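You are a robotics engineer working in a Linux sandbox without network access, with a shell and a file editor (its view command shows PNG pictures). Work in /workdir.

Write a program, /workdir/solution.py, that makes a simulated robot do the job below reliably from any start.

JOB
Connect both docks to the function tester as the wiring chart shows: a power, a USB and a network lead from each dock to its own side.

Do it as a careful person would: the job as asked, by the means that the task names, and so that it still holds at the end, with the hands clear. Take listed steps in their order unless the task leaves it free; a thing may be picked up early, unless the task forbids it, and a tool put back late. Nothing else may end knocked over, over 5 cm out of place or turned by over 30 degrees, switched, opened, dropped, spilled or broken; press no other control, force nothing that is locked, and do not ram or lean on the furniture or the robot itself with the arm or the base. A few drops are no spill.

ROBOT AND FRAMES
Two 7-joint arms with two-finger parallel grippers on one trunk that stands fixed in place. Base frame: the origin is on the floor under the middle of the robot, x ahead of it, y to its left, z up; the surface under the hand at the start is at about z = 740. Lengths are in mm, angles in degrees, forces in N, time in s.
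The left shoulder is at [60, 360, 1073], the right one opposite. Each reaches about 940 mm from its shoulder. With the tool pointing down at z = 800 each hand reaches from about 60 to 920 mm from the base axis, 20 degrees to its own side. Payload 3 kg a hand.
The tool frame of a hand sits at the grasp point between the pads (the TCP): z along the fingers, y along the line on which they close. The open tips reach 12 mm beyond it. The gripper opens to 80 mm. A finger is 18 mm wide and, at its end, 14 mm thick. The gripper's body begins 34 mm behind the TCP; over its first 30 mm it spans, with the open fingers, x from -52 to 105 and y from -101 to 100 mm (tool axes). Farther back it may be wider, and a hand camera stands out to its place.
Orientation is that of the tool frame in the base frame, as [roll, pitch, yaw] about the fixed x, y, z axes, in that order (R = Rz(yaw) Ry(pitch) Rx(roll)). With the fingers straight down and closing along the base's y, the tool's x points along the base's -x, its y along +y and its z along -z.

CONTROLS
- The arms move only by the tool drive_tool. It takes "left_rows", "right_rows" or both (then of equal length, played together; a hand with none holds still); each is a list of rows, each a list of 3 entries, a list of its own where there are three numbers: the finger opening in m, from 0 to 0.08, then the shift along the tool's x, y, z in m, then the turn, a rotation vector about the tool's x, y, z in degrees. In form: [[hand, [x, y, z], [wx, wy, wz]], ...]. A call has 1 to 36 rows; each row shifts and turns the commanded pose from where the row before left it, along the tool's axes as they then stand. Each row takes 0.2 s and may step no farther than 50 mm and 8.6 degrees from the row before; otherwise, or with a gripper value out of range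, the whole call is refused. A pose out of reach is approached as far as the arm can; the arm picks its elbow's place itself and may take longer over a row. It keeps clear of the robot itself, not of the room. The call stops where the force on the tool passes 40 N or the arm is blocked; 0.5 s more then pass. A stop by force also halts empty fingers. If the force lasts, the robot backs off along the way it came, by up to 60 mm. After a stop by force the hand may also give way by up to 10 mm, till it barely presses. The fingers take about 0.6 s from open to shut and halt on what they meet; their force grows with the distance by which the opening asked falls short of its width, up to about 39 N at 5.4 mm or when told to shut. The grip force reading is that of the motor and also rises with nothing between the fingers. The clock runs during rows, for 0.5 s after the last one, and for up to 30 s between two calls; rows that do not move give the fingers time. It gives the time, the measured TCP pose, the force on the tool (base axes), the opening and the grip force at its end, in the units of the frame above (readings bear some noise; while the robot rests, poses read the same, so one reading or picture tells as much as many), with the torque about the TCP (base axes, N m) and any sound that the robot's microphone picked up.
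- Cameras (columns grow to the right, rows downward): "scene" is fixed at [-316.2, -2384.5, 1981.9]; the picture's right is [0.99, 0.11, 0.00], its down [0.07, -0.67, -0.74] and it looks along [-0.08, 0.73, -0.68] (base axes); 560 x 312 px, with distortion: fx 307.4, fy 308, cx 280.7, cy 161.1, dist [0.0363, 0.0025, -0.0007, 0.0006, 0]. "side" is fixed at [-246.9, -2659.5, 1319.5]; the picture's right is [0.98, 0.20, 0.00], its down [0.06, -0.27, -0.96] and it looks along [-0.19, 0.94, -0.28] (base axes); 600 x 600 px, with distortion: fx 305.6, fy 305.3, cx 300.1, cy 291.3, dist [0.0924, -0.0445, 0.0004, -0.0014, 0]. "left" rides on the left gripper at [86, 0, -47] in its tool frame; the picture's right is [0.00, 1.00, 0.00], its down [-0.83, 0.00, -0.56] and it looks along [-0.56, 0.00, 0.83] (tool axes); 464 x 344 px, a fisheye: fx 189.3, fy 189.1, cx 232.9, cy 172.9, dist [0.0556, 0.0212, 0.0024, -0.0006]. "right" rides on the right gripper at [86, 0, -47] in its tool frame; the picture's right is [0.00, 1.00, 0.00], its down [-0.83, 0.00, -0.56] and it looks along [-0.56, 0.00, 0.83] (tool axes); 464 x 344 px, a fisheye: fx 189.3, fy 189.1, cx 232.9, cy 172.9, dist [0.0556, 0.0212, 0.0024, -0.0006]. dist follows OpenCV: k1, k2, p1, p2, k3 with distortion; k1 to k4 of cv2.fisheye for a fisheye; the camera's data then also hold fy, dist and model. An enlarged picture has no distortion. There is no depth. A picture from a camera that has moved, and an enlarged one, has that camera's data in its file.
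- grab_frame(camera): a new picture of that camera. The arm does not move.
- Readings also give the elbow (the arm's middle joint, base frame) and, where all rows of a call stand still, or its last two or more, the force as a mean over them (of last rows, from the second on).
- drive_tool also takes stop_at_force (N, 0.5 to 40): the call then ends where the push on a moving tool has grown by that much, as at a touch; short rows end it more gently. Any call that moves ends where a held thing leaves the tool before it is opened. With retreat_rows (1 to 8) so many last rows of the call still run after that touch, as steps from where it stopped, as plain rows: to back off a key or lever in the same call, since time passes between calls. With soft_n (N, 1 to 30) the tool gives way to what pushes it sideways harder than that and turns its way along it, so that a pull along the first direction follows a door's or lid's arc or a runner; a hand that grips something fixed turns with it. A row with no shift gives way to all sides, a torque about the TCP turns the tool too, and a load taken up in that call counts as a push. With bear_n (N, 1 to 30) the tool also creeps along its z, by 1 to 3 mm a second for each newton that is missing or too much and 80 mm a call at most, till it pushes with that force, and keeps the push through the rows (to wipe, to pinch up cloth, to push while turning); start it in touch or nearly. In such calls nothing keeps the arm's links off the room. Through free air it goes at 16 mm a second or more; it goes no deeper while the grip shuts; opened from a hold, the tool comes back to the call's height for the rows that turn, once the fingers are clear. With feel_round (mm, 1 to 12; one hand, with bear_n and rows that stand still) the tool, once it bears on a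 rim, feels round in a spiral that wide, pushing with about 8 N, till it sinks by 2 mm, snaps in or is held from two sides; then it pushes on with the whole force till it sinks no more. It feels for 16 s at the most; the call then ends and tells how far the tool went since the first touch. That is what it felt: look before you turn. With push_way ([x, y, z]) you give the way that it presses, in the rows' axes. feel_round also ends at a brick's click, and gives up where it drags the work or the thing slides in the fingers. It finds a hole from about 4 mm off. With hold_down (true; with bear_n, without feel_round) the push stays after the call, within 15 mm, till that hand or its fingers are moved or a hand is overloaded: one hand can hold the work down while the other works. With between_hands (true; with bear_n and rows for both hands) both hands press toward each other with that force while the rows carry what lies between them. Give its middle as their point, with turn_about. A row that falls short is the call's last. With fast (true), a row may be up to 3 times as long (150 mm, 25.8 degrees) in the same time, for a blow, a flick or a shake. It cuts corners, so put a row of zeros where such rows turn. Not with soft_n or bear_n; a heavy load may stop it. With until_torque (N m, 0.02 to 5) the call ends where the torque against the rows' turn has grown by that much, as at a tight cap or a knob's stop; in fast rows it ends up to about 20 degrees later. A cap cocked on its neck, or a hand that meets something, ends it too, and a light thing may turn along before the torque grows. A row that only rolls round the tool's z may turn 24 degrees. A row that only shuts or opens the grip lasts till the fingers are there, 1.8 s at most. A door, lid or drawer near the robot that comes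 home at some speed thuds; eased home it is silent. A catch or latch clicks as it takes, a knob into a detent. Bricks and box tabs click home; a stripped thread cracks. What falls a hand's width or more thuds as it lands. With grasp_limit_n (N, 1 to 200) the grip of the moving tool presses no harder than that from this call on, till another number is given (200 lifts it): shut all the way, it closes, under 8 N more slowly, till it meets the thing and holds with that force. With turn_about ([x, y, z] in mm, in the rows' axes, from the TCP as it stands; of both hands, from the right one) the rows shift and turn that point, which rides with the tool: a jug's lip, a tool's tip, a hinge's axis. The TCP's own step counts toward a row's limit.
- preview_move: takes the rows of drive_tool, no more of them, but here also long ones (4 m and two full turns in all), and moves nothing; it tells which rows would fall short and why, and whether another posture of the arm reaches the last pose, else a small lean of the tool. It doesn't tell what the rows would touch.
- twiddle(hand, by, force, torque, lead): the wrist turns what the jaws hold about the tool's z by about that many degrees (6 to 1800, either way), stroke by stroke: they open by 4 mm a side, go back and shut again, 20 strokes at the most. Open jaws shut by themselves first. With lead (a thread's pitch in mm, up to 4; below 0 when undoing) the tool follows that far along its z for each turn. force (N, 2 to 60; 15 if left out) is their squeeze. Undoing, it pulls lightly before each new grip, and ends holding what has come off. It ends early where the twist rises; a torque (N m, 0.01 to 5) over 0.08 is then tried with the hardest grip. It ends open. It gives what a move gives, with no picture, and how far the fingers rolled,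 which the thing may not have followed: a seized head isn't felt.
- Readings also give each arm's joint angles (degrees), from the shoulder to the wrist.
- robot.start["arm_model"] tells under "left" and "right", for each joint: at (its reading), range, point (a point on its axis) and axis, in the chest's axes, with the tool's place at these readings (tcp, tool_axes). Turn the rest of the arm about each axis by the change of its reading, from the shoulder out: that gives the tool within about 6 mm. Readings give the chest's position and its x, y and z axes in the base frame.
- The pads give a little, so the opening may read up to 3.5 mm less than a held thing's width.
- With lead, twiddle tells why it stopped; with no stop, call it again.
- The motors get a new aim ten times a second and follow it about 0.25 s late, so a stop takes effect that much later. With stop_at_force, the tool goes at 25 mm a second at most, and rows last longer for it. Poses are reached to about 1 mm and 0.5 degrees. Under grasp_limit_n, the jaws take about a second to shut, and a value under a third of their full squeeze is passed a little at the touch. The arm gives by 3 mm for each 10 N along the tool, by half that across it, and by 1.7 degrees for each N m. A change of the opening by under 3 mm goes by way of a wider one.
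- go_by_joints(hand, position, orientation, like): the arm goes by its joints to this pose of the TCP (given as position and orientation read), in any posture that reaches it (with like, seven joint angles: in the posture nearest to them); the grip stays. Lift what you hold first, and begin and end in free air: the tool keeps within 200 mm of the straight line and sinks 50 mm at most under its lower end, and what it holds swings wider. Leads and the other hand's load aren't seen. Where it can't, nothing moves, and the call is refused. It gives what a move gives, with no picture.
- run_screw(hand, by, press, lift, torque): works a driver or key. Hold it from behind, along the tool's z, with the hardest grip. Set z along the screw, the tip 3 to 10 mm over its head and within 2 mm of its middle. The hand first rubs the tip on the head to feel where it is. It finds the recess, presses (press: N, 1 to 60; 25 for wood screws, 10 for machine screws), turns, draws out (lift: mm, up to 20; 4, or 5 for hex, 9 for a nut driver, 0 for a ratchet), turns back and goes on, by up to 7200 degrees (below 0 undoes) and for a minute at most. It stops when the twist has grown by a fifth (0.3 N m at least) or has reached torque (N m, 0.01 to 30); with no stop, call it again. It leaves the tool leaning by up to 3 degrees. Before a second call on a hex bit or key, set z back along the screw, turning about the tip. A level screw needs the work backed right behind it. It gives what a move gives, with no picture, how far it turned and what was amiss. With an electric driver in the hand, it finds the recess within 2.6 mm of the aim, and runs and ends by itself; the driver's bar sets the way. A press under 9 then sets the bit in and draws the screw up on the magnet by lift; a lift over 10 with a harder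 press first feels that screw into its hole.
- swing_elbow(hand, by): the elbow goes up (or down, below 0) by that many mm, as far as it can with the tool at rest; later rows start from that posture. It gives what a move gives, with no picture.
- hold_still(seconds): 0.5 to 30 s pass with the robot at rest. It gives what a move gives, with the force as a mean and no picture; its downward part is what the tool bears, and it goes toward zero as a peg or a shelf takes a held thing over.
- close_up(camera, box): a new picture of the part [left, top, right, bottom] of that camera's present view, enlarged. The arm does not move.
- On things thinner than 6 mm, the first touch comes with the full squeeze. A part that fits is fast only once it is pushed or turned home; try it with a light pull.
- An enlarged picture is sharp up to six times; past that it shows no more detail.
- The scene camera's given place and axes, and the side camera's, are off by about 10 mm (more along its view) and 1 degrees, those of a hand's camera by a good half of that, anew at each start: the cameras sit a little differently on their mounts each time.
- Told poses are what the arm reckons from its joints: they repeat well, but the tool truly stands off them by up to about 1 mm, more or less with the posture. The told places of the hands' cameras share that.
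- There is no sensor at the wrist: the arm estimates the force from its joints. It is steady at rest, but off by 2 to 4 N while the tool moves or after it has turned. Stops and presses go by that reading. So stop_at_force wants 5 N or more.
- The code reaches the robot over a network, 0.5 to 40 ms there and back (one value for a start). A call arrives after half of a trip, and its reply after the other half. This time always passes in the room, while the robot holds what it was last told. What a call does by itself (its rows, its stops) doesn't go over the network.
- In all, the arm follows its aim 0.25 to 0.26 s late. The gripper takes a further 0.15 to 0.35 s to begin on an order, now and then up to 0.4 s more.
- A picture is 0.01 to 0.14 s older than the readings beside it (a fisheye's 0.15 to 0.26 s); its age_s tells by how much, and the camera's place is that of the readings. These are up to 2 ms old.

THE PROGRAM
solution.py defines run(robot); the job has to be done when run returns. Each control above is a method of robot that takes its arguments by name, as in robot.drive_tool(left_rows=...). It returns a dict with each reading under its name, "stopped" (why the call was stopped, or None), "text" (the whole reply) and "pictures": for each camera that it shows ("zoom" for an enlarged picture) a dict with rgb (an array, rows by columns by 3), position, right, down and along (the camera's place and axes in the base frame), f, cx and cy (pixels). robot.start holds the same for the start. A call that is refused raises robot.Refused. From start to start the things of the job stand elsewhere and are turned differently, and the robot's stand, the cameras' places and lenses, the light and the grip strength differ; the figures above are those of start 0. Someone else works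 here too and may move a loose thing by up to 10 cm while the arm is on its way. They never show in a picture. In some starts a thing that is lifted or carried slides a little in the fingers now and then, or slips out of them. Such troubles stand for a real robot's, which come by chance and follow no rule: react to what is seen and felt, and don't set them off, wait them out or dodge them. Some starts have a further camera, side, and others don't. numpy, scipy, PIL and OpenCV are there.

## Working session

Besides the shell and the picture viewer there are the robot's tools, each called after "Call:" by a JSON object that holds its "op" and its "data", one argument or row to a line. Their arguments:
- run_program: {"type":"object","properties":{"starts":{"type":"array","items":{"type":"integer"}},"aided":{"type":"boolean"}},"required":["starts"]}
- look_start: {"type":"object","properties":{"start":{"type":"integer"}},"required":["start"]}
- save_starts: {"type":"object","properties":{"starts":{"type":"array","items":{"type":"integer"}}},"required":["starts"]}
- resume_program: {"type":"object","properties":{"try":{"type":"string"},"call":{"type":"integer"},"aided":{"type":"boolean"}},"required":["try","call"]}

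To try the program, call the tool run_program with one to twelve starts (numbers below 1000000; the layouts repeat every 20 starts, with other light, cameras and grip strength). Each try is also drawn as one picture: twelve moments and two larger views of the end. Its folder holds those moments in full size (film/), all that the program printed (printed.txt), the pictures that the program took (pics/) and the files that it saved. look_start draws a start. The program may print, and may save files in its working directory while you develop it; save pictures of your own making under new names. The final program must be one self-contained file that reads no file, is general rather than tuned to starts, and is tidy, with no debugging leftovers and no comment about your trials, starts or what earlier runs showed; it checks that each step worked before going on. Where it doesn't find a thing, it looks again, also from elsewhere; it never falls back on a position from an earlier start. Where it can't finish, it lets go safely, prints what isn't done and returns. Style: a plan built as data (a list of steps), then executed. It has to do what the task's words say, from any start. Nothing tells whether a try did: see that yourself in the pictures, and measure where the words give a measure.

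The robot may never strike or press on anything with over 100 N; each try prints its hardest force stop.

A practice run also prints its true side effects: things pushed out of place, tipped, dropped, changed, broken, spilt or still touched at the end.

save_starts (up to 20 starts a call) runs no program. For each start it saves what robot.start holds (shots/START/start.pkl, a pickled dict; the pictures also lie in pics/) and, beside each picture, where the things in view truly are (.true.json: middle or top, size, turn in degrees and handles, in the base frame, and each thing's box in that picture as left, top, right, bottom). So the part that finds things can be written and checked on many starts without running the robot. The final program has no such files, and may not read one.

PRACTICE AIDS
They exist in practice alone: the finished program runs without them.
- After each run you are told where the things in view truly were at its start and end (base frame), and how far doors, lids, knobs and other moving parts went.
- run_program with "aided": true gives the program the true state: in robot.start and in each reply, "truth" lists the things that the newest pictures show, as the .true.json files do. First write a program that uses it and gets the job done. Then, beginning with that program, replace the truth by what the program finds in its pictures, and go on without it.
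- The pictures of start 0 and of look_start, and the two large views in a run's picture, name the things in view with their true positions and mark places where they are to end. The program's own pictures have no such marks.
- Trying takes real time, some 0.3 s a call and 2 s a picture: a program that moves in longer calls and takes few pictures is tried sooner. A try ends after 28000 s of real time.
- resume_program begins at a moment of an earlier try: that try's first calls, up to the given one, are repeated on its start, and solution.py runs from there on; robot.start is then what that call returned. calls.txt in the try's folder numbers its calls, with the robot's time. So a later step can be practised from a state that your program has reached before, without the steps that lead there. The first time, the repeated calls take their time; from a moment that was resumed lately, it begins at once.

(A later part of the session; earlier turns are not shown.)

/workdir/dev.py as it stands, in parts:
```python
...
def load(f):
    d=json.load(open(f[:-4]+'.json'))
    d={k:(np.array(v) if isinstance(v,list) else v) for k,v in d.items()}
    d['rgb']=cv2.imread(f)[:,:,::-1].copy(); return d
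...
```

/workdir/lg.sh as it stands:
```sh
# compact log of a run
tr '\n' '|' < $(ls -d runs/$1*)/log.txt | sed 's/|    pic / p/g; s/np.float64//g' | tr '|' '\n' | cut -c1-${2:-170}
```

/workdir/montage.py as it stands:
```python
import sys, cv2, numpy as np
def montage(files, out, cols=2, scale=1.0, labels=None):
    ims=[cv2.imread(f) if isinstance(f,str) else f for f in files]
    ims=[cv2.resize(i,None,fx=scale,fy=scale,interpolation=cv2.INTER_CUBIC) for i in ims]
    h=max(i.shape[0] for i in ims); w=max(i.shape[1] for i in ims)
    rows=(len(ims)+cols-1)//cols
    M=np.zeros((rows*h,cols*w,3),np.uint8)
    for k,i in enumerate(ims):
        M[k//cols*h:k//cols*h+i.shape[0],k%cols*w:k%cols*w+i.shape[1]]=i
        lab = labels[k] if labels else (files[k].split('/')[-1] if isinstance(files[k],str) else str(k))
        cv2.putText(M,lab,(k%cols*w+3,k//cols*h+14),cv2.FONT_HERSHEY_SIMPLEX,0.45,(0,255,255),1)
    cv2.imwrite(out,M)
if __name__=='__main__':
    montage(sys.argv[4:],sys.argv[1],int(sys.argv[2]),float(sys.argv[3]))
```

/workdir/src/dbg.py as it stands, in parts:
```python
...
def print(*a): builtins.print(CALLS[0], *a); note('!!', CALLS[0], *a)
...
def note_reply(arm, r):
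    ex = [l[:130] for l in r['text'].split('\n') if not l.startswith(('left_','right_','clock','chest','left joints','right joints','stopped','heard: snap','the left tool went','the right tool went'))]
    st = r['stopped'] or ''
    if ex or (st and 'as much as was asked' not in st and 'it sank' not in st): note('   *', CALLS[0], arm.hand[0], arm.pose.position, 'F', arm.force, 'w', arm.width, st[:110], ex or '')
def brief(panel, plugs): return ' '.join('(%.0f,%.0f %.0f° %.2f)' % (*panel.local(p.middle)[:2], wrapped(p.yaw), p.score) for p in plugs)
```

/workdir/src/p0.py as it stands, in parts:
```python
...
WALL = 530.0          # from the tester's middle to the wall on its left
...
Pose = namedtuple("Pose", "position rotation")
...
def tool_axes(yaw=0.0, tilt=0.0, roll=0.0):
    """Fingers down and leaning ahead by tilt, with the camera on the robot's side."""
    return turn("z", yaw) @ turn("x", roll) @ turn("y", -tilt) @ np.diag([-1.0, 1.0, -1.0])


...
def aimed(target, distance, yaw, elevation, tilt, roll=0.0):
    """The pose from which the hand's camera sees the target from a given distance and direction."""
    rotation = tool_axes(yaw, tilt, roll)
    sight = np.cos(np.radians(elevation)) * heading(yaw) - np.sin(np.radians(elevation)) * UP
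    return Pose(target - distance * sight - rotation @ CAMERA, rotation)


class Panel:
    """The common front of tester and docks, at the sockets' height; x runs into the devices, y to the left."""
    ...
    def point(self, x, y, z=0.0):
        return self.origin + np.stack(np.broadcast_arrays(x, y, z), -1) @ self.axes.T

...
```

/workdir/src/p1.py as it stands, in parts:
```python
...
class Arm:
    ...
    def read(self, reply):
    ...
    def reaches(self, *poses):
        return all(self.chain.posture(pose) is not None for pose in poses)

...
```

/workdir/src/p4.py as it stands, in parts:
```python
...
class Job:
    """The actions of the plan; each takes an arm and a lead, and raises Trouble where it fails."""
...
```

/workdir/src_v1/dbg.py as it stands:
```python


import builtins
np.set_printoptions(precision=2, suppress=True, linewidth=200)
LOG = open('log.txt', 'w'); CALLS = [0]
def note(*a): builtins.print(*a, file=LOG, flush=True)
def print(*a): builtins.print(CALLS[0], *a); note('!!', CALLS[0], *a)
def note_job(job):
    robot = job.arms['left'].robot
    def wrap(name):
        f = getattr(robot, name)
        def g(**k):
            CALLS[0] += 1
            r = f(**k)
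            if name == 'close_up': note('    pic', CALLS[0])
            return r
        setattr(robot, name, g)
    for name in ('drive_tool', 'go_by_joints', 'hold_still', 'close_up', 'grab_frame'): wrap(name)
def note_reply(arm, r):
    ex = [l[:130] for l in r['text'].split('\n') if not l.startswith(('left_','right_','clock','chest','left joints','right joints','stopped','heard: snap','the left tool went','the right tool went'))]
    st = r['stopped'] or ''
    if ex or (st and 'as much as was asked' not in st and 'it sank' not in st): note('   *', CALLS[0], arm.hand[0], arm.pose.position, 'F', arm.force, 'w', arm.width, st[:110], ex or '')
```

```bash
cd /workdir; stat -c '%y %n' runs/017_*/log.txt; for s in 10 3 4 5 11 14; do echo "#### $s"; grep -h '^   \*\|^order' runs/017_start$s/log.txt | cut -c1-230 | head -14; done
```

```text
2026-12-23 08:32:37.647588294 +0000 runs/017_start10/log.txt
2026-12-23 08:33:49.794064897 +0000 runs/017_start11/log.txt
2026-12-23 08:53:48.973010555 +0000 runs/017_start14/log.txt
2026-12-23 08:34:16.127808118 +0000 runs/017_start3/log.txt
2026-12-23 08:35:47.417705987 +0000 runs/017_start4/log.txt
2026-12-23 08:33:12.784223609 +0000 runs/017_start5/log.txt
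#### 10
order ['right power lead', 'right USB lead', 'right network lead', 'left network lead', 'left power lead', 'left USB lead'] 1.89
   * 310 r [ 548.7 -237.7  754.6] F [ 0.  -0.3 -0.7] w 27.4 stopped in row 13 (right hand): the force on the tool passed its limit at 40 N (the readings are from after th ['stops so far: 1, the hardest at 40 N']
   * 311 r [ 548.5 -237.6  755.8] F [ 0.4 -0.6 -0.9] w 27.4  ['stops so far: 1, the hardest at 40 N']
   * 312 r [ 549.  -237.6  755.6] F [ 0.7 -0.7 -1.1] w 14.5  ['stops so far: 1, the hardest at 40 N']
   * 313 r [ 548.5 -237.5  810.2] F [-1.   0.  -0.5] w 14.5  ['stops so far: 1, the hardest at 40 N']
   * 314 r [ 551.7 -241.8  811.2] F [-1.1 -0.4  0.1] w 14.5  ['stops so far: 1, the hardest at 40 N']
   * 315 r [ 554.2 -245.9  811.2] F [-1.2  1.6  1.6] w 14.5  ['stops so far: 1, the hardest at 40 N']
   * 317 r [ 575.1 -245.5  797.9] F [-0.4 -0.3  0.5] w 14.5  ['stops so far: 1, the hardest at 40 N']
   * 319 r [ 584.4 -246.   784.3] F [-0.4 -0.6 -0.5] w 14.5  ['stops so far: 1, the hardest at 40 N']
   * 321 r [ 594.1 -246.   784.8] F [-0.6  0.5 -0.1] w 14.5  ['stops so far: 1, the hardest at 40 N']
   * 322 r [ 612.6 -246.   784.9] F [-9.5  0.8  4. ] w 14.5  ['stops so far: 1, the hardest at 40 N']
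   * 323 r [ 612.7 -246.   784.9] F [-15.5   0.7   5.2] w 14.5  ['stops so far: 1, the hardest at 40 N']
   * 324 r [ 612.7 -246.   784.9] F [-15.    0.3   5.3] w 14.5  ['stops so far: 1, the hardest at 40 N']
   * 325 r [ 612.7 -246.   784.9] F [-0.1  0.1  0.3] w 20.5  ['stops so far: 1, the hardest at 40 N']
#### 3
order ['right USB lead', 'right power lead', 'right network lead', 'left power lead', 'left USB lead', 'left network lead'] 2.2
   * 281 r [ 680.2 -291.3  809.9] F [-1.3 -0.8 -0.4] w 14.3 stopped (right hand): the force on the tool passed its limit at 40 N (the readings are from after the stop); t ['stops so far: 1, the hardest at 40 N']
   * 282 r [ 680.2 -291.3  809.9] F [ 0.1 -3.5 -2.1] w 14.3  ['stops so far: 1, the hardest at 40 N']
   * 283 r [ 641.4 -286.6  808.4] F [ 1.  -0.3 -1.1] w 14.3  ['stops so far: 1, the hardest at 40 N']
   * 284 r [ 602.2 -282.3  805.3] F [ 1.6 -1.2 -1.3] w 14.3  ['stops so far: 1, the hardest at 40 N']
   * 285 r [ 602.6 -282.1  767. ] F [-0.4  0.2  1.1] w 14.3  ['stops so far: 1, the hardest at 40 N']
   * 286 r [ 602.5 -282.1  756. ] F [ 0.6  1.  -0.8] w 14.1 stopped in row 12 (right hand): the force on the tool changed by as much as was asked; the commanded pose now  ['stops so far: 1, the hardest at 40 N']
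   * 287 r [ 602.4 -283.3  757.1] F [-0.1  0.3 -0.8] w 14.1  ['stops so far: 1, the hardest at 40 N']
   * 288 r [ 602.4 -283.3  757.1] F [-0.2  0.2 -0.2] w 22.1  ['stops so far: 1, the hardest at 40 N']
   * 289 r [ 602.1 -283.2  841.5] F [ 0.2  1.1 -2. ] w 22.1  ['stops so far: 1, the hardest at 40 N']
   * 290 r [ 601.9 -281.9  891.5] F [ 0.1  0.2 -0.2] w 22.1  ['stops so far: 1, the hardest at 40 N']
   * 291 r [ 596.4 -243.4  909.9] F [ 0.1 -0.3  0. ] w 22.1  ['stops so far: 1, the hardest at 40 N']
   * 292 r [ 591.2 -205.   930.2] F [ 0.6 -0.2  0.5] w 22.1  ['stops so far: 1, the hardest at 40 N']
   * 293 r [ 579.2 -127.2  968.5] F [-0.1 -0.4 -1. ] w 22.1  ['stops so far: 1, the hardest at 40 N']
#### 4
order ['right power lead', 'right USB lead', 'right network lead', 'left power lead', 'left USB lead', 'left network lead'] 5.31
   * 125 r [464.1 -99.3 754.5] F [ 0.7 -2.6  2.6] w 23.5 stopped in row 13 (right hand): the force on the tool passed its limit at 40 N (the readings are from after th ['stops so far: 1, the hardest at 40 N']
   * 126 r [ 464.  -100.5  755.3] F [-0.3 -2.2  1. ] w 23.5  ['stops so far: 1, the hardest at 40 N']
   * 127 r [ 464.  -100.5  755.3] F [-0.4 -2.2  0.4] w 11.2  ['stops so far: 1, the hardest at 40 N']
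   * 128 r [463.7 -99.7 810.2] F [ 1.5  0.2 -0.6] w 11.2  ['stops so far: 1, the hardest at 40 N']
   * 129 r [458.2 -44.8 811.9] F [ 0.4  0.1 -1.2] w 11.2  ['stops so far: 1, the hardest at 40 N']
   * 131 r [478.5 -45.3 798.7] F [-2.7 -0.4  1.8] w 11.2  ['stops so far: 1, the hardest at 40 N']
   * 133 r [488.1 -44.5 784.6] F [ 0.8 -0.5 -2.3] w 11.0  ['stops so far: 1, the hardest at 40 N']
   * 135 r [498.1 -45.1 784.4] F [0.1 1.6 0.1] w 11.0  ['stops so far: 1, the hardest at 40 N']
   * 136 r [507.2 -43.9 785.2] F [-1.9 -3.1  0. ] w 11.0 stopped in row 18 (right hand): the force on the tool changed by as much as was asked; the commanded pose now  ['stops so far: 1, the hardest at 40 N']
   * 137 r [511.1 -44.2 785.2] F [ 1.5 -1.   1.4] w 11.0 stopped in row 8 (right hand): it sank and bears again, or is held from two sides; the commanded pose is now t ['stops so far: 1, the hardest at 40 N']
   * 138 r [512.1 -44.  785.3] F [-18.8  -3.4   5.7] w 11.0  ['stops so far: 1, the hardest at 40 N']
   * 139 r [512.1 -44.  785.4] F [-15.7  -3.3   4.7] w 11.0  ['stops so far: 1, the hardest at 40 N']
   * 140 r [512.1 -44.  785.3] F [ 0.3 -0.6  1.5] w 17.2  ['stops so far: 1, the hardest at 40 N']
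#### 5
order ['right power lead', 'right USB lead', 'right network lead', 'left network lead', 'left power lead', 'left USB lead'] 2.69
#### 11
order ['right power lead', 'right USB lead', 'right network lead', 'left power lead', 'left USB lead', 'left network lead'] 5.15
#### 14
order ['right power lead', 'right USB lead', 'right network lead', 'left network lead', 'left power lead', 'left USB lead'] 2.44
   * 457 l [402.6 -69.7 762.3] F [ 0.4 -1.2 -0.8] w 3.1  ['heard: pop']
   * 459 l [371.9 -48.2 807.7] F [-0.9  2.2  1.3] w 2.8 stopped (left hand): the force on the tool passed its limit at 52 N (the readings are from after the stop); th ['heard: pop, pop', 'stops so far: 1, the hardest at 52 N']
   * 460 l [373.1 -48.4 766.1] F [-0.5 -0.1  0.3] w 2.8  ['stops so far: 1, the hardest at 52 N']
   * 461 l [373.  -48.8 757. ] F [ 0.7 -0.3  0.9] w 2.8 stopped in row 12 (left hand): the force on the tool changed by as much as was asked; the commanded pose now l ['stops so far: 1, the hardest at 52 N']
   * 462 l [372.  -47.8 757.5] F [ 1.1 -0.7 -0.2] w 2.8  ['stops so far: 1, the hardest at 52 N']
   * 463 l [372.  -47.8 757.6] F [ 0.7  0.1 -0.7] w 10.8  ['stops so far: 1, the hardest at 52 N']
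   * 464 l [371.4 -48.3 839.9] F [-0.5 -0.5 -1.2] w 10.8  ['stops so far: 1, the hardest at 52 N']
   * 465 l [372.1 -47.9 890.9] F [-0.9 -1.8 -1.1] w 10.8  ['stops so far: 1, the hardest at 52 N']
   * 466 l [394.9  10.9 949. ] F [-0.7 -0.7  0.3] w 10.8  ['heard: pop', 'stops so far: 1, the hardest at 52 N']
   * 467 l [406.8  40.6 977.3] F [-0.7 -1.3 -0.2] w 10.8  ['stops so far: 1, the hardest at 52 N']
   * 468 l [ 418.5   70.1 1006.8] F [-1.5 -0.4  0.1] w 10.8  ['stops so far: 1, the hardest at 52 N']
   * 469 l [ 418.6   69.9 1006.7] F [-1.3 -0.4  0.2] w 10.8  ['stops so far: 1, the hardest at 52 N']
   * 471 l [ 417.9  180.5 1007.2] F [ 0.  -1.  -0.4] w 10.8  ['stops so far: 1, the hardest at 52 N']
```

```bash
cd /workdir && sh lg.sh 017_start14 150 | grep -v 'held:\|feel:\|bear:' | head -90
```

```text
    pic 11 p16 p21 p27 p35 p40 p44 p48
calibrated 42 [ -0.41   1.17   3.87   0.43   0.06   0.11 529.61  10.36 775.62   0.08] 0.13 p57 p61 p65 p73 p77 p82 p88 p96 p101 p105 p109
calibrated 42 [ -0.09   2.14  -6.46   0.41   0.17   0.58 530.25  10.67 776.65   0.08] 0.11 p115 p119 p123
stock right power lead (-56,-131 0° 1.40) (-55,-183 0° 1.40)
stock left power lead (-60,36 12° 1.40) (-60,87 12° 1.40)
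stock right USB lead (-79,-20 -12° 1.40) (-94,-72 -18° 1.38)
stock left USB lead (-171,287 24° 1.39) (-149,241 24° 1.39)
stock right network lead (50,-323 -30° 1.40) (23,-367 -30° 1.40)
stock left network lead (-143,114 0° 1.40) (-144,166 0° 1.40)
order ['right power lead', 'right USB lead', 'right network lead', 'left network lead', 'left power lead', 'left USB lead'] 2.44 p128 p132
== right power lead [-104.0, -184.0] (-56,-183 0° 1.40) (-56,-131 0° 1.40) p136
 plug (-57,-131 1° 0.99) -> -104.0 0.0
  grasp: cost 0.0 open 24 yaw 1 z -1.0 width 11.2 p149 p151 p153
  push: [ 0.6 -0.4 -0.5] True [-9.7 -1.6  1.8]
== right power lead [-184.0] (-55,-183 -6° 1.40) p173
 plug (-56,-183 -2° 0.98) -> -184.0 0.0
  grasp: cost 0.0 open 24 yaw -2 z -0.9 width 11.2 p187 p189 p191
  push: [ 0.9 -0.2 -0.1] True [-6.  -0.1  3.7]
== right USB lead [-68.0, -220.0] (-94,-72 -18° 1.39) (-79,-20 -12° 1.39) p211
 plug (-94,-70 -16° 0.91) -> -220.0 0.0
  grasp: cost 0.0 open 29 yaw -16 z -1.2 width 16.1 p224 p226 p228
  push: [-2.8 -0.  -0.3] False [-0.6  0.9 -0.8]
== right USB lead [-68.0] (-37,-21 24° 1.40) p250
 plug (-36,-20 26° 0.95) -> -68.0 1.0
  grasp: cost 1.0 open 36 yaw 10 z -1.0 width 16.4 p262 p264 p266
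  push: [-5.2  0.2 -0.3] False [-0.9 -0.1  0.8]
== right network lead [-32.0, -256.0] (45,-320 -30° 1.33) (24,-368 -30° 1.39) p286
 plug (50,-323 -32° 0.99) -> -32.0 None
  move right network lead (50,-323 -32° 0.99) by 4.0 at 92.0
  grasp: cost 10.9 open 27 yaw -4 z -0.9 width 2.4
!! 297 connect right network lead: the fingers shut to 2.4 mm instead of 4 mm p306 p310
== right network lead [-32.0, -256.0] (24,-369 -30° 1.39) (46,-320 -36° 1.32) p314
 plug (50,-322 -34° 0.99) -> -32.0 None
  move right network lead (50,-322 -34° 0.99) by 4.0 at 92.0
  grasp: cost 8.5 open 23 yaw -6 z -0.8 width 2.8
  lay down at [-160.  -80.] -20 p341 p345
== right network lead [-32.0, -256.0] (-161,-187 -30° 1.40) (-174,-106 -48° 1.40) p349
 plug (-174,-105 -49° 0.99) -> -32.0 0.1
  grasp: cost 0.1 open 27 yaw -49 z -0.7 width 14.3 p366 p368 p370
  push: [-1.8 -0.1 -0.3] False [ 1.8 -0.2 -0.5]
== right network lead [-256.0] (-155,-185 -60° 1.40) p390
 plug (-155,-186 -61° 0.99) -> -256.0 1.7
  grasp: cost 1.7 open 20 yaw -61 z 3.5 width 14.3 p410 p412 p414
  push: [-2.5 -0.1 -0.2] False [ 3.8 -0.8  2.9]
inspect {-104.0: (-0.5), -68.0: (-0.75), -32.0: (-0.5), -184.0: (-0.75), -220.0: (-0.5), -256.0: (-0.5)} p438 p442
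== left network lead [32.0, 256.0] (-141,114 0° 1.40) (-141,166 0° 1.40) p447
  move left power lead (-57,35 73° 0.98) by 4.0 at 123.0
  grasp: cost 10.4 open 27 yaw 41 z -0.7 width 3.1
   * 457 l [402.6 -69.7 762.3] F [ 0.4 -1.2 -0.8] w 3.1  ['heard: pop']
  lay down at [-150.   30.] 20
   * 459 l [371.9 -48.2 807.7] F [-0.9  2.2  1.3] w 2.8 stopped (left hand): the force on the tool passed its limit at 52 N (the readings are from aft
!! 459 connect left network lead: the left arm met something on its way
   * 460 l [373.1 -48.4 766.1] F [-0.5 -0.1  0.3] w 2.8  ['stops so far: 1, the hardest at 52 N']
   * 461 l [373.  -48.8 757. ] F [ 0.7 -0.3  0.9] w 2.8 stopped in row 12 (left hand): the force on the tool changed by as much as was asked; the comm
   * 462 l [372.  -47.8 757.5] F [ 1.1 -0.7 -0.2] w 2.8  ['stops so far: 1, the hardest at 52 N']
   * 463 l [372.  -47.8 757.6] F [ 0.7  0.1 -0.7] w 10.8  ['stops so far: 1, the hardest at 52 N']
   * 464 l [371.4 -48.3 839.9] F [-0.5 -0.5 -1.2] w 10.8  ['stops so far: 1, the hardest at 52 N']
   * 465 l [372.1 -47.9 890.9] F [-0.9 -1.8 -1.1] w 10.8  ['stops so far: 1, the hardest at 52 N']
   * 466 l [394.9  10.9 949. ] F [-0.7 -0.7  0.3] w 10.8  ['heard: pop', 'stops so far: 1, the hardest at 52 N']
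   * 467 l [406.8  40.6 977.3] F [-0.7 -1.3 -0.2] w 10.8  ['stops so far: 1, the hardest at 52 N']
   * 468 l [ 418.5   70.1 1006.8] F [-1.5 -0.4  0.1] w 10.8  ['stops so far: 1, the hardest at 52 N']
   * 469 l [ 418.6   69.9 1006.7] F [-1.3 -0.4  0.2] w 10.8  ['stops so far: 1, the hardest at 52 N'] p470
   * 471 l [ 417.9  180.5 1007.2] F [ 0.  -1.  -0.4] w 10.8  ['stops so far: 1, the hardest at 52 N']
   * 472 l [ 417.7  290.6 1007.4] F [-1.1 -1.2 -0.7] w 10.8  ['stops so far: 1, the hardest at 52 N']
   * 473 l [ 417.8  290.2 1007.1] F [-1.2 -0.8 -0.9] w 10.8  ['stops so far: 1, the hardest at 52 N'] p474
== left network lead [32.0, 256.0] (-142,114 0° 1.40) (-142,166 0° 1.40)
   * 475 l [422.6 233.3 954.3] F [-0.2  0.2 -0.5] w 10.8  ['stops so far: 1, the hardest at 52 N']
   * 476 l [426.9 175.8 901.7] F [-0.4  0.1  1.5] w 10.8  ['stops so far: 1, the hardest at 52 N']
   * 477 l [426.9 176.1 901.9] F [-0.5  0.   1.5] w 10.8  ['stops so far: 1, the hardest at 52 N'] p478
 plug (-144,181 11° 0.89) -> 256.0 24.1
   * 479 l [427.1 124.4 901.7] F [-0.8  0.   0.3] w 10.8  ['stops so far: 1, the hardest at 52 N']
   * 480 l [427.  124.  901.6] F [-0.6 -0.4  0.2] w 10.8  ['stops so far: 1, the hardest at 52 N'] p481
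 plug (-141,114 1° 0.99) -> 32.0 0.0
   * 482 l [427.  124.  901.6] F [-0.7 -0.4  0.2] w 26.9  ['stops so far: 1, the hardest at 52 N']
   * 483 l [405.6 124.4 896.7] F [-0.7  0.7 -0.8] w 26.9  ['stops so far: 1, the hardest at 52 N']
   * 484 l [384.2 124.3 891.4] F [-0.8  1.5  0.4] w 26.9  ['stops so far: 1, the hardest at 52 N']
   * 485 l [384.4 123.9 844.8] F [-0.7 -0.6  0.8] w 26.9  ['stops so far: 1, the hardest at 52 N']
   * 486 l [384.1 124.  799.5] F [-0.4 -0.8  2.1] w 26.9  ['stops so far: 1, the hardest at 52 N']
   * 487 l [384.2 123.6 782.1] F [-0.5  0.  -0.3] w 26.9 stopped in row 6 (left hand): the force on the tool changed by as much as was asked; the comm
   * 488 l [384.2 124.7 783.1] F [-0.7 -0.2 -0.5] w 26.9  ['stops so far: 1, the hardest at 52 N']
   * 489 l [384.2 124.7 783.1] F [-0.7 -0.1 -0.7] w 0.0  ['stops so far: 1, the hardest at 52 N']
  grasp: cost 0.0 open 27 yaw 1 z 27.5 width 0.0
!! 489 connect left network lead: the fingers shut to 0.0 mm instead of 15 mm
   * 490 l [384.2 124.7 783. ] F [-0.4  0.  -0.5] w 8.0  ['stops so far: 1, the hardest at 52 N']
   * 491 l [383.7 124.8 840.8] F [ 0.3  0.  -1.1] w 8.0  ['stops so far: 1, the hardest at 52 N']
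   * 492 l [384.1 124.3 857. ] F [ 0.5  0.6 -1.7] w 8.0  ['stops so far: 1, the hardest at 52 N']
   * 493 l [384.2 124.4 874.3] F [-0.2  0.4 -1.5] w 8.0  ['stops so far: 1, the hardest at 52 N']
   * 494 l [384.4 123.7 891. ] F [ 0.5  0.8 -2.7] w 8.0  ['stops so far: 1, the hardest at 52 N']
   * 495 l [401.1  97.3 949.2] F [ 1.3  1.7 -1.4] w 8.0  ['stops so far: 1, the hardest at 52 N']
   * 496 l [ 418.    69.7 1006.8] F [ 0.4  0.9 -1. ] w 8.0  ['stops so far: 1, the hardest at 52 N']
```

```bash
cd /workdir && sed -i "s/'the right tool went'))\]/'the right tool went','stops so far'))]/; s/st\[:110\]/st[:75]/" src/dbg.py && cat > lg.sh <<'EOF'
# compact log of a run
grep -v "^   \*.* w [0-9.]*  \['stops so far\|^   \*.*as much as was asked.*stops so far\|^   \*.*it sank.*stops so" $(ls -d runs/$1*)/log.txt | tr '\n' '|' | sed 's/|    pic / p/g; s/np.float64//g' | tr '|' '\n' | cut -c1-${2:-170}
EOF
python3 pics.py 017_start14 4 0.72 61 119 123 286 314 341 345 390 438 447 470 481; grep -h 'passed its limit' runs/017_start*/log.txt | cut -c1-80; sed -n '300,312p' runs/017_start10/calls.txt
```

```text
   * 310 r [ 548.7 -237.7  754.6] F [ 0.  -0.3 -0.7] w 27.4 stopped in row 13 (r
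   * 459 l [371.9 -48.2 807.7] F [-0.9  2.2  1.3] w 2.8 stopped (left hand): the
   * 281 r [ 680.2 -291.3  809.9] F [-1.3 -0.8 -0.4] w 14.3 stopped (right hand)
   * 125 r [464.1 -99.3 754.5] F [ 0.7 -2.6  2.6] w 23.5 stopped in row 13 (righ
   * 705 l [350.1 113.1 754.8] F [1.1 0.  1.6] w 27.5 stopped in row 13 (left ha
300 421.2 s go_by_joints
301 422.3 s go_by_joints
302 423.3 s hold_still
303 423.3 s close_up
304 425.6 s drive_tool
305 427.0 s go_by_joints
306 428.5 s go_by_joints
307 429.9 s go_by_joints
308 431.3 s go_by_joints
309 433.2 s drive_tool
310 436.3 s drive_tool
311 437.2 s drive_tool
312 438.6 s drive_tool
```

View /workdir/v/a.png

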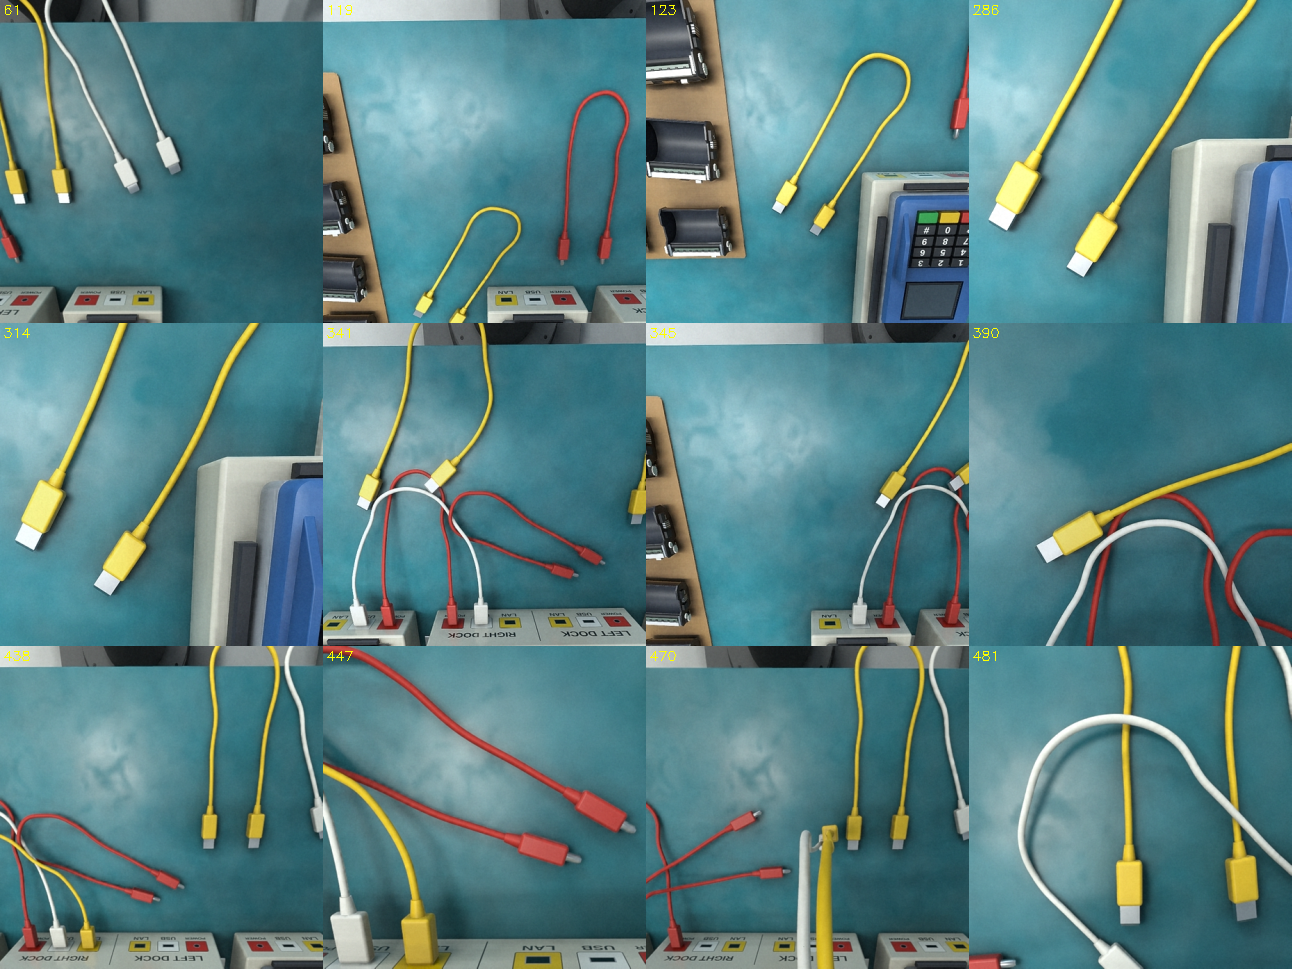

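```bash
cd /workdir && for s in 3 4; do echo "## $s"; sh lg.sh 017_start$s 110 | grep -v '^stock\|^calib\|^    pic\|^order' | sed 's/ \[ *[-0-9. ]*\]$//' | tr '\n' '|' | sed 's/|  held:/ H/g; s/|  push:/ P/g; s/|  feel:/ F/g; s/|  bear:/ B/g; s/|  grasp:/ G/g; s/ False//g; s/ lead//g; s/  */ /g' | tr '|' '\n' | grep -v '^==.*1\.[34].) [p0-9]*$' ; done
```

```text
## 3
 plug (-78,-157 -24° 0.93) -> -220.0 0.0 G cost 0.0 open 29 yaw -24 z -0.7 width 16.0 p134 p136 p138 H lift -1.0 (0.16) pitch 0.0 (0.05) P [ 1.1 0.5 -0.5] True B [ 2.7 0.6 -0.6] True [-17. 0.1 6.4] p149 p153
 plug (-55,-115 10° 0.94) -> -68.0 0.0 G cost 0.0 open 29 yaw 10 z -0.5 width 16.0 p168 p170 p172 H lift -0.1 (0.28) pitch -0.3 (0.09) P [0.8 0.5 0.1] True B [0.9 0.6 0.2] True [-17. -4.5 5.4] p183 p187
 plug (-185,-106 -4° 0.98) -> -184.0 0.0 G cost 0.0 open 24 yaw -4 z -0.5 width 10.9 p204 p206 p208 H lift -0.7 (0.28) pitch -0.9 (0.28) P [-2.8 0.3 -0.5] F [ 1.2 0.3 -0.5] True B [ 1.3 0.4 -0.4] True [-17.6 -1.9 3.4] p220 p224
== right power [-104.0] (-175,-51 60° 1.21) p228
 plug (-176,-50 60° 0.95) -> -104.0 0.5 G cost 0.5 open 24 yaw 60 z -0.5 width 11.1 p242 p244 p246 H lift -0.3 (0.27) pitch -1.8 (0.19) P [-1.2 0.5 -0.3] True B [-1.1 0.5 -0.3] True [-15.3 -2.6 5.1] p257 p261 p265
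 plug (54,-324 26° 0.99) -> -32.0 3.0 G cost 3.0 open 38 yaw 50 z -0.4 width 14.3
 * 281 r [ 680.2 -291.3 809.9] F [-1.3 -0.8 -0.4] w 14.3 stopped (right hand): the force on the tool passed
 lay down at [ -70. -290.] 20
!! 289 connect right network: the right arm met something on its way p296 p300 p304
 plug (-59,-260 69° 0.99) -> -32.0 0.0 G cost 0.0 open 27 yaw 69 z -0.9 width 14.3 p325 p327 p329 H lift -0.4 (0.24) pitch -1.3 (0.16) P [-4.3 0.5 -0.3] F [-0.2 0.8 0.4] True B [-0.1 0.9 0.5] True [-17.2 -5.1 2.3] p341 p345
 plug (-26,-270 -37° 0.99) -> -256.0 2.4 G cost 2.4 open 30 yaw -13 z 0.3 width 14.3 p360 p362 p364 H lift 0.6 (0.19) pitch 0.2 (0.14) P [-2.7 0.5 -0.8] F [ 0.4 0.5 -0.2] True B [0.5 0.5 0. ] True [-15.1 -1.4 5.1] p377 p381
inspect {-68.0: (-0.25), -104.0: (-0.5), -32.0: (-0.25), -220.0: (0.0), -184.0: (-0.25), -256.0: (-0.25)} p390
 move left USB (-39,221 1° 0.99) by 17.0 at 4.0 G cost 0.0 open 29 yaw 1 z -1.0 width 16.0
 lay down at [-70. 280.] 1 p419 p423
 move left USB (-38,170 -5° 0.98) by 17.0 at 4.0 G cost 0.0 open 29 yaw -5 z -1.0 width 16.0
 lay down at [-80. 230.] -5 p448 p452
 plug (-93,90 33° 0.98) -> 184.0 0.0 G cost 0.0 open 24 yaw 33 z -0.3 width 10.9 p468 p470 p472 H lift -0.2 (0.13) pitch -1.3 (0.09) P [-3. 0.3 -0.3] F [-0.3 0.4 0.2] True B [-0.2 0.4 0.3] True [-15.3 1.1 3.5] p484 p488
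 plug (-64,51 2° 0.98) -> 104.0 0.0 G cost 0.0 open 24 yaw 2 z -0.4 width 10.9 p504 p506 p508 H lift -0.4 (0.20) pitch -1.2 (0.22) P [-2.1 0.4 -0.1] F [-0.1 0.5 -0.3] True B [ 0.9 0.3 -0.3] True [-18.4 3.5 4. ] p520 p524
 plug (-80,228 0° 0.98) -> 68.0 0.0 G cost 0.0 open 29 yaw 0 z -0.2 width 16.0 p540 p542 p544 H lift -0.0 (0.29) pitch -0.1 (0.13) P [-3. 0.4 0.3] F [1.1 0.1 0.5] True B [ 1.3 -0. 0.6] True [-16.6 3.6 4.2] p556 p560
 plug (-68,274 48° 0.99) -> 220.0 1.0 G cost 1.0 open 36 yaw 32 z -0.1 width 16.2 p577 p579 p581 H lift 0.5 (0.31) pitch -0.3 (0.07) P [-4.1 -0. 0.2] F [-0.5 -0.3 0.2] True B [-0.4 -0.3 0.3] True [-16.8 1.3 3.4] p593 p597
== left network [32.0, 256.0] (-178,111 6° 1.31) (-167,92 18° 1.29) p601
 plug (-172,108 -10° 0.84) -> 256.0 9.8 p604
 plug (-167,93 19° 0.94) -> 32.0 20.9
 move left network (-172,108 -10° 0.84) by 15.0 at 4.0 G cost 10.8 open 38 yaw -34 z 11.8 width 0.0
!! 612 connect left network: the fingers shut to 0.0 mm instead of 15 mm p619 p623
 plug (-178,111 -5° 0.99) -> 256.0 3.0 G cost 3.0 open 38 yaw -29 z 2.7 width 14.3 p639 p641 p643 H lift 1.1 (0.19) pitch 1.2 (0.14) P [-5.3 0.1 0.2] F [-0.7 0.2 0.9] True B [-0.5 0.2 1.1] True [-18.7 1.2 5.9] p655 p659
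 plug (-152,79 -72° 0.99) -> 32.0 0.0 G cost 0.0 open 27 yaw -72 z 0.2 width 14.3 p678 p680 p682 H lift 0.3 (0.28) pitch -1.5 (0.07) P [-3.6 0.3 -0.5] F [ 0.5 0.9 -0.3] True B [ 0.6 0.7 -0.2] True [-19.2 4.7 3.6] p695 p699
inspect {104.0: (-0.75), 68.0: (-0.75), 32.0: (-0.75), 184.0: (-0.5), 220.0: (-0.5), 256.0: (-0.25)} p711 p715
inspect {-68.0: (-0.5), -104.0: (-0.5), -32.0: (-0.25), -220.0: (-0.25), -184.0: (-0.75), -256.0: (-0.75)}
!! 719 All sixs are plugged in.
## 4
 plug (-62,-158 9° 0.99) -> -104.0 0.0
 * 125 r [464.1 -99.3 754.5] F [ 0.7 -2.6 2.6] w 23.5 stopped in row 13 (right hand): the force on the tool G cost 0.0 open 24 yaw 9 z -1.0 width 11.2 p130 p132 p134 H lift -0.4 (0.12) pitch -0.2 (0.09) P [-4.5 0.7 -0.1] F [-0.6 0.4 -0.1] True B [0.4 0.6 0. ] True [-18.8 -3.4 5.7] p146 p150
 plug (-53,-211 -16° 0.98) -> -184.0 0.0 G cost 0.0 open 24 yaw -16 z -0.5 width 11.2 p168 p170 p172 H lift -0.1 (0.16) pitch 1.1 (0.29) P [-4. 0.5 -0.3] F [0.1 0.4 0.1] True B [0.3 0.4 0.3] True [-17.4 1.5 2.8] p185 p189
 plug (-80,-53 -31° 0.89) -> -220.0 0.0 G cost 0.0 open 29 yaw -31 z -0.8 width 16.3 p207 p209 p211 H lift -0.7 (0.17) pitch -0.7 (0.07) P [-1.6 0.4 -0.5] F [1.7 0.2 0. ] True B [1.9 0.3 0.1] True [-18. -1.2 5.1] p224 p228
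 plug (-52,-21 44° 0.91) -> -68.0 1.5 G cost 1.5 open 40 yaw 20 z -0.2 width 16.3 p244 p246 p248 P [-9.9 0.6 -1. ] F [-9.3 -0.8 -0.5] [-8.8 0.4 3.5] p255 p257 p259 P [-9.5 0.3 -1. ] F [-8.4 -0.6 -2.1]
 lay down at [-90. -50.] 20
!! 270 connect right USB: the plug did not snap in p275 p279
 plug (-81,-45 35° 0.90) -> -68.0 0.0 G cost 0.0 open 29 yaw 35 z -0.7 width 16.1 p296 p298 p300 P [-2.9 0.3 0. ] F [1.4 0.7 0.1] True B [1.5 0.8 0.2] True [-16.6 -4.2 4.4] p312 p316
 plug (-120,-225 -28° 0.99) -> -32.0 0.1 G cost 0.1 open 27 yaw -28 z 2.7 width 14.3 p333 p335 p337 H lift -0.3 (0.24) pitch -0.7 (0.18) P [ 0.2 0.9 -0.2] True B [ 0.5 1. -0.1] True [-17. -2. 5.4] p348 p352
 plug (-139,-264 -77° 0.99) -> -256.0 0.0 G cost 0.0 open 27 yaw -77 z -0.7 width 14.3 p373 p375 p377 H lift -0.4 (0.09) pitch -0.2 (0.14) P [1.4 0.6 0. ] True B [1.5 0.6 0. ] True [-17.1 2.1 6.6] p389 p393
inspect {-104.0: (-0.75), -68.0: (-0.75), -32.0: (-0.75), -184.0: (-0.5), -220.0: (-0.5), -256.0: (-0.5)} p401
 move left network (-125,110 8° 0.99) by 15.0 at 4.0 G cost 0.7 open 27 yaw 8 z 1.4 width 14.3
 lay down at [-200. 50.] 8 p430 p434
 move left network (-134,160 15° 0.98) by 15.0 at 4.0 G cost 0.0 open 27 yaw 15 z -1.4 width 14.5
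 lay down at [-200. 90.] 15 p460 p464
 plug (-39,153 21° 0.99) -> 184.0 0.5 G cost 0.5 open 28 yaw 13 z -0.4 width 11.2 p482 p484 p486 P [-3. 0.2 -0.1] F [ 0.1 -0. 0. ] True B [ 1.1 -0. -0.1] True [-16.8 -1.1 4.6] p499 p503
 plug (-23,105 7° 0.99) -> 104.0 None
 move left power (-23,105 7° 0.99) by 4.0 at 33.0 G cost 2.1 open 16 yaw 7 z -1.3 width 4.2
 lay down at [-80. 160.] 7 p529 p533
 plug (-76,158 4° 0.98) -> 104.0 0.0 G cost 0.0 open 24 yaw 4 z -0.5 width 11.0 p549 p551 p553 H lift -0.6 (0.10) pitch -0.7 (0.15) P [-3. 0.1 -0.1] F [ 1. 0.1 -0.2] True B [ 1.1 0.1 -0.1] True [-17.1 1.8 6.2] p566 p570
 plug (-134,251 1° 0.94) -> 68.0 1.5 G cost 1.5 open 40 yaw 25 z -0.8 width 16.3 p588 p590 p592 H lift -0.1 (0.19) pitch -1.1 (0.06) P [-0.5 -0.3 -0.4] True B [-0.2 -0.1 -0.4] True [-16.4 -0.4 5. ] p604 p608
 plug (-129,294 72° 0.98) -> 220.0 0.0 G cost 0.0 open 29 yaw 72 z -0.4 width 16.3 p631 p633 p635 H lift -0.2 (0.09) pitch -2.2 (0.06) P [-3.3 -0.2 -0.3] F [ 0.6 -0.4 -0.3] True B [ 0.8 -0.2 -0.2] True [-15.2 -2. 4. ] p647 p651
 plug (-204,101 15° 0.98) -> 256.0 0.0 G cost 0.0 open 27 yaw 15 z -0.3 width 14.5 p671 p673 p675 H lift 0.2 (0.22) pitch -1.1 (0.05) P [-2.7 -0.2 -0.2] F [ 0.6 -0.2 -0.1] True B [ 0.8 -0.1 0. ] True [-17.2 0.8 5.4] p687 p691
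 plug (-179,49 -86° 0.99) -> 32.0 0.0
 * 705 l [350.1 113.1 754.8] F [1.1 0. 1.6] w 27.5 stopped in row 13 (left hand): the force on the tool pas G cost 0.0 open 27 yaw -86 z -0.3 width 14.3 p715 p717 p719 H lift -0.1 (0.20) pitch 0.0 (0.04) P [-4.5 0.3 -0.5] F [ 0.7 -0.1 0. ] True B [ 0.8 -0.1 0.1] True [-17. 1.2 5.5] p732 p736
inspect {104.0: (-0.75), 68.0: (-0.75), 32.0: (-0.75), 184.0: (-1.0), 220.0: (-0.75), 256.0: (-0.75)} p745 p74
inspect {-104.0: (-0.75), -68.0: (-0.5), -32.0: (-0.5), -184.0: (-0.5), -220.0: (-0.5), -256.0: (-0.5)}
!! 752 All sixs are plugged in.
```

```bash
cd /workdir && python3 pics.py 017_start4 4 0.6 228 232 244-259 279 && cp v/a.png v/b.png && python3 pics.py 017_start3 4 0.6 265 269 304 345 349 593 601 623 && python3 -c "
import cv2,numpy as np
a=cv2.imread('v/b.png');b=cv2.imread('v/a.png');w=max(a.shape[1],b.shape[1])
cv2.imwrite('v/a.png',np.vstack([np.pad(i,((0,0),(0,w-i.shape[1]),(0,0))) for i in (a,b)]))"
```

```text
(no output)
```

View /workdir/v/a.png

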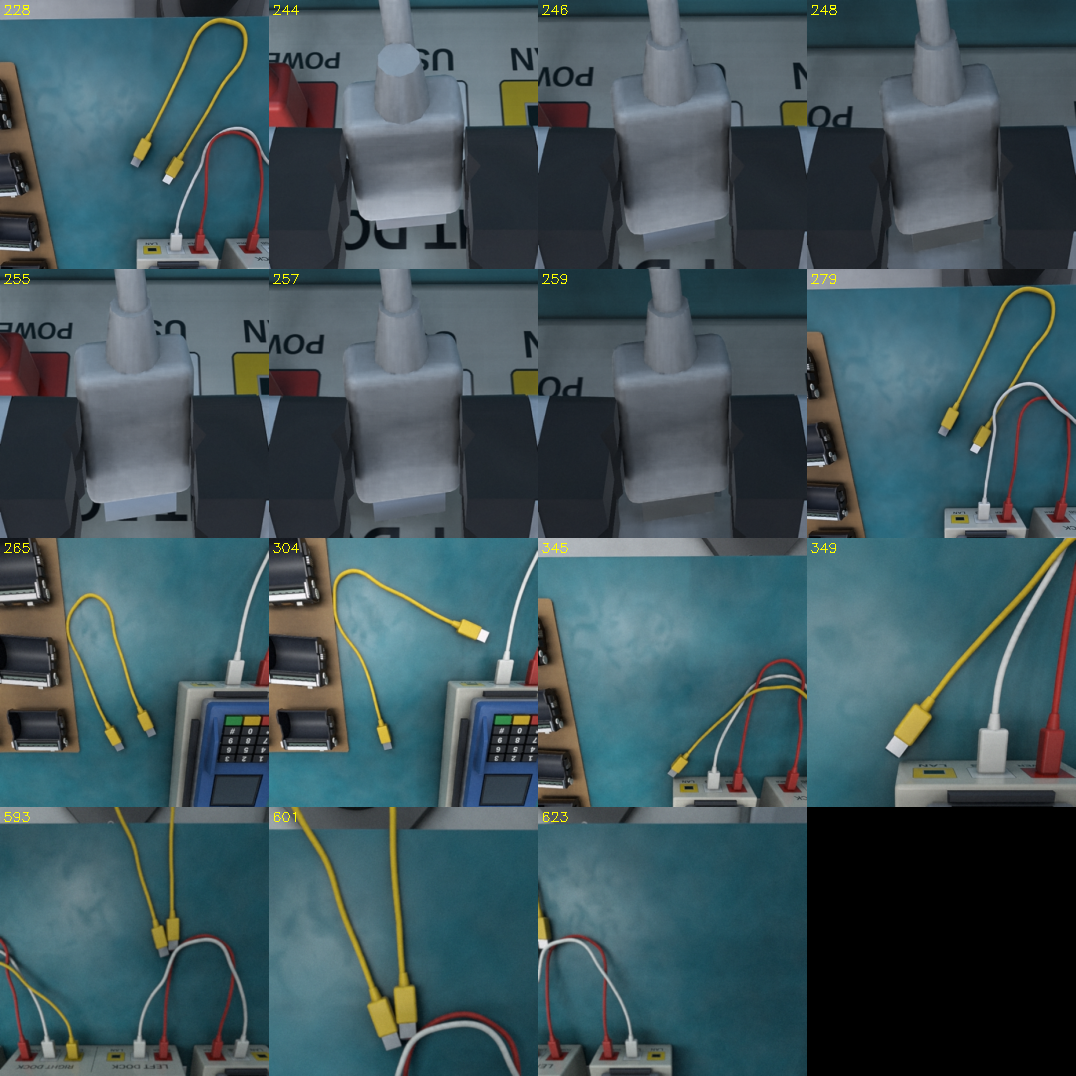

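```bash
cd /workdir && cat > t15.py <<'EOF'
import pickle
for f in ('p0','p1','p2','p3','p4'): exec(open(f'src/{f}.py').read())
def note_reply(*a): pass
class R: start=pickle.load(open('shots/0/start.pkl','rb'))
job=Job(R)
opts=[(90,-12,215),(90,0,200),(86,0,200),(86,6,200),(82,10,190)]
for x in (500,529,679,710):
  for y in (-20,10,60,110,140):
    P=Panel(x,y,775.6,0); out=[]
    for a in job.arms.values():
        a.chain.elbow_room=y+WALL-125 if a.side>0 else 520
        for s in (68,220):
            out.append(''.join('#' if a.reaches(aimed(P.point(-8,a.side*s),d,0,e,t)) else '.' for e,t,d in opts))
        out.append('ins '+''.join('#' if a.reaches(Pose(P.point(-18-b,a.side*s,9+r),tool_axes(0,20))) else '.' for s in (32,256) for b,r in ((0,0),(58,27))))
    print(x,y,out)
EOF
python3 t15.py
```

```text
500 -20 ['#####', '#####', 'ins ####', '#####', '#####', 'ins ####']
500 10 ['#####', '#####', 'ins ####', '#####', '#####', 'ins ####']
500 60 ['#####', '#####', 'ins ####', '#####', '#####', 'ins ####']
500 110 ['#####', '#####', 'ins ####', '#####', '#####', 'ins ####']
500 140 ['#####', '#####', 'ins ####', '#####', '#####', 'ins ####']
529 -20 ['#####', '#####', 'ins ####', '#####', '#####', 'ins ####']
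529 10 ['#####', '#####', 'ins ####', '#####', '#####', 'ins ####']
529 60 ['#####', '#####', 'ins ####', '#####', '#####', 'ins ####']
529 110 ['#####', '#####', 'ins ####', '#####', '#####', 'ins ####']
529 140 ['#####', '#####', 'ins ####', '#####', '#####', 'ins ####']
679 -20 ['#####', '#####', 'ins ####', '#####', '#####', 'ins ####']
679 10 ['#####', '#####', 'ins ####', '#####', '#####', 'ins ####']
679 60 ['#####', '#####', 'ins ####', '.####', '#####', 'ins ####']
679 110 ['#####', '#####', 'ins ####', '.####', '#####', 'ins ####']
679 140 ['#####', '#####', 'ins ####', '...##', '#####', 'ins ####']
710 -20 ['.####', '#####', 'ins ####', '.####', '#####', 'ins ####']
710 10 ['.####', '#####', 'ins ####', '.####', '#####', 'ins ####']
710 60 ['#####', '#####', 'ins ####', '..###', '#####', 'ins ####']
710 110 ['#####', '#####', 'ins ####', '...##', '#####', 'ins ####']
710 140 ['#####', '#####', 'ins ####', '....#', '.####', 'ins ####']
```

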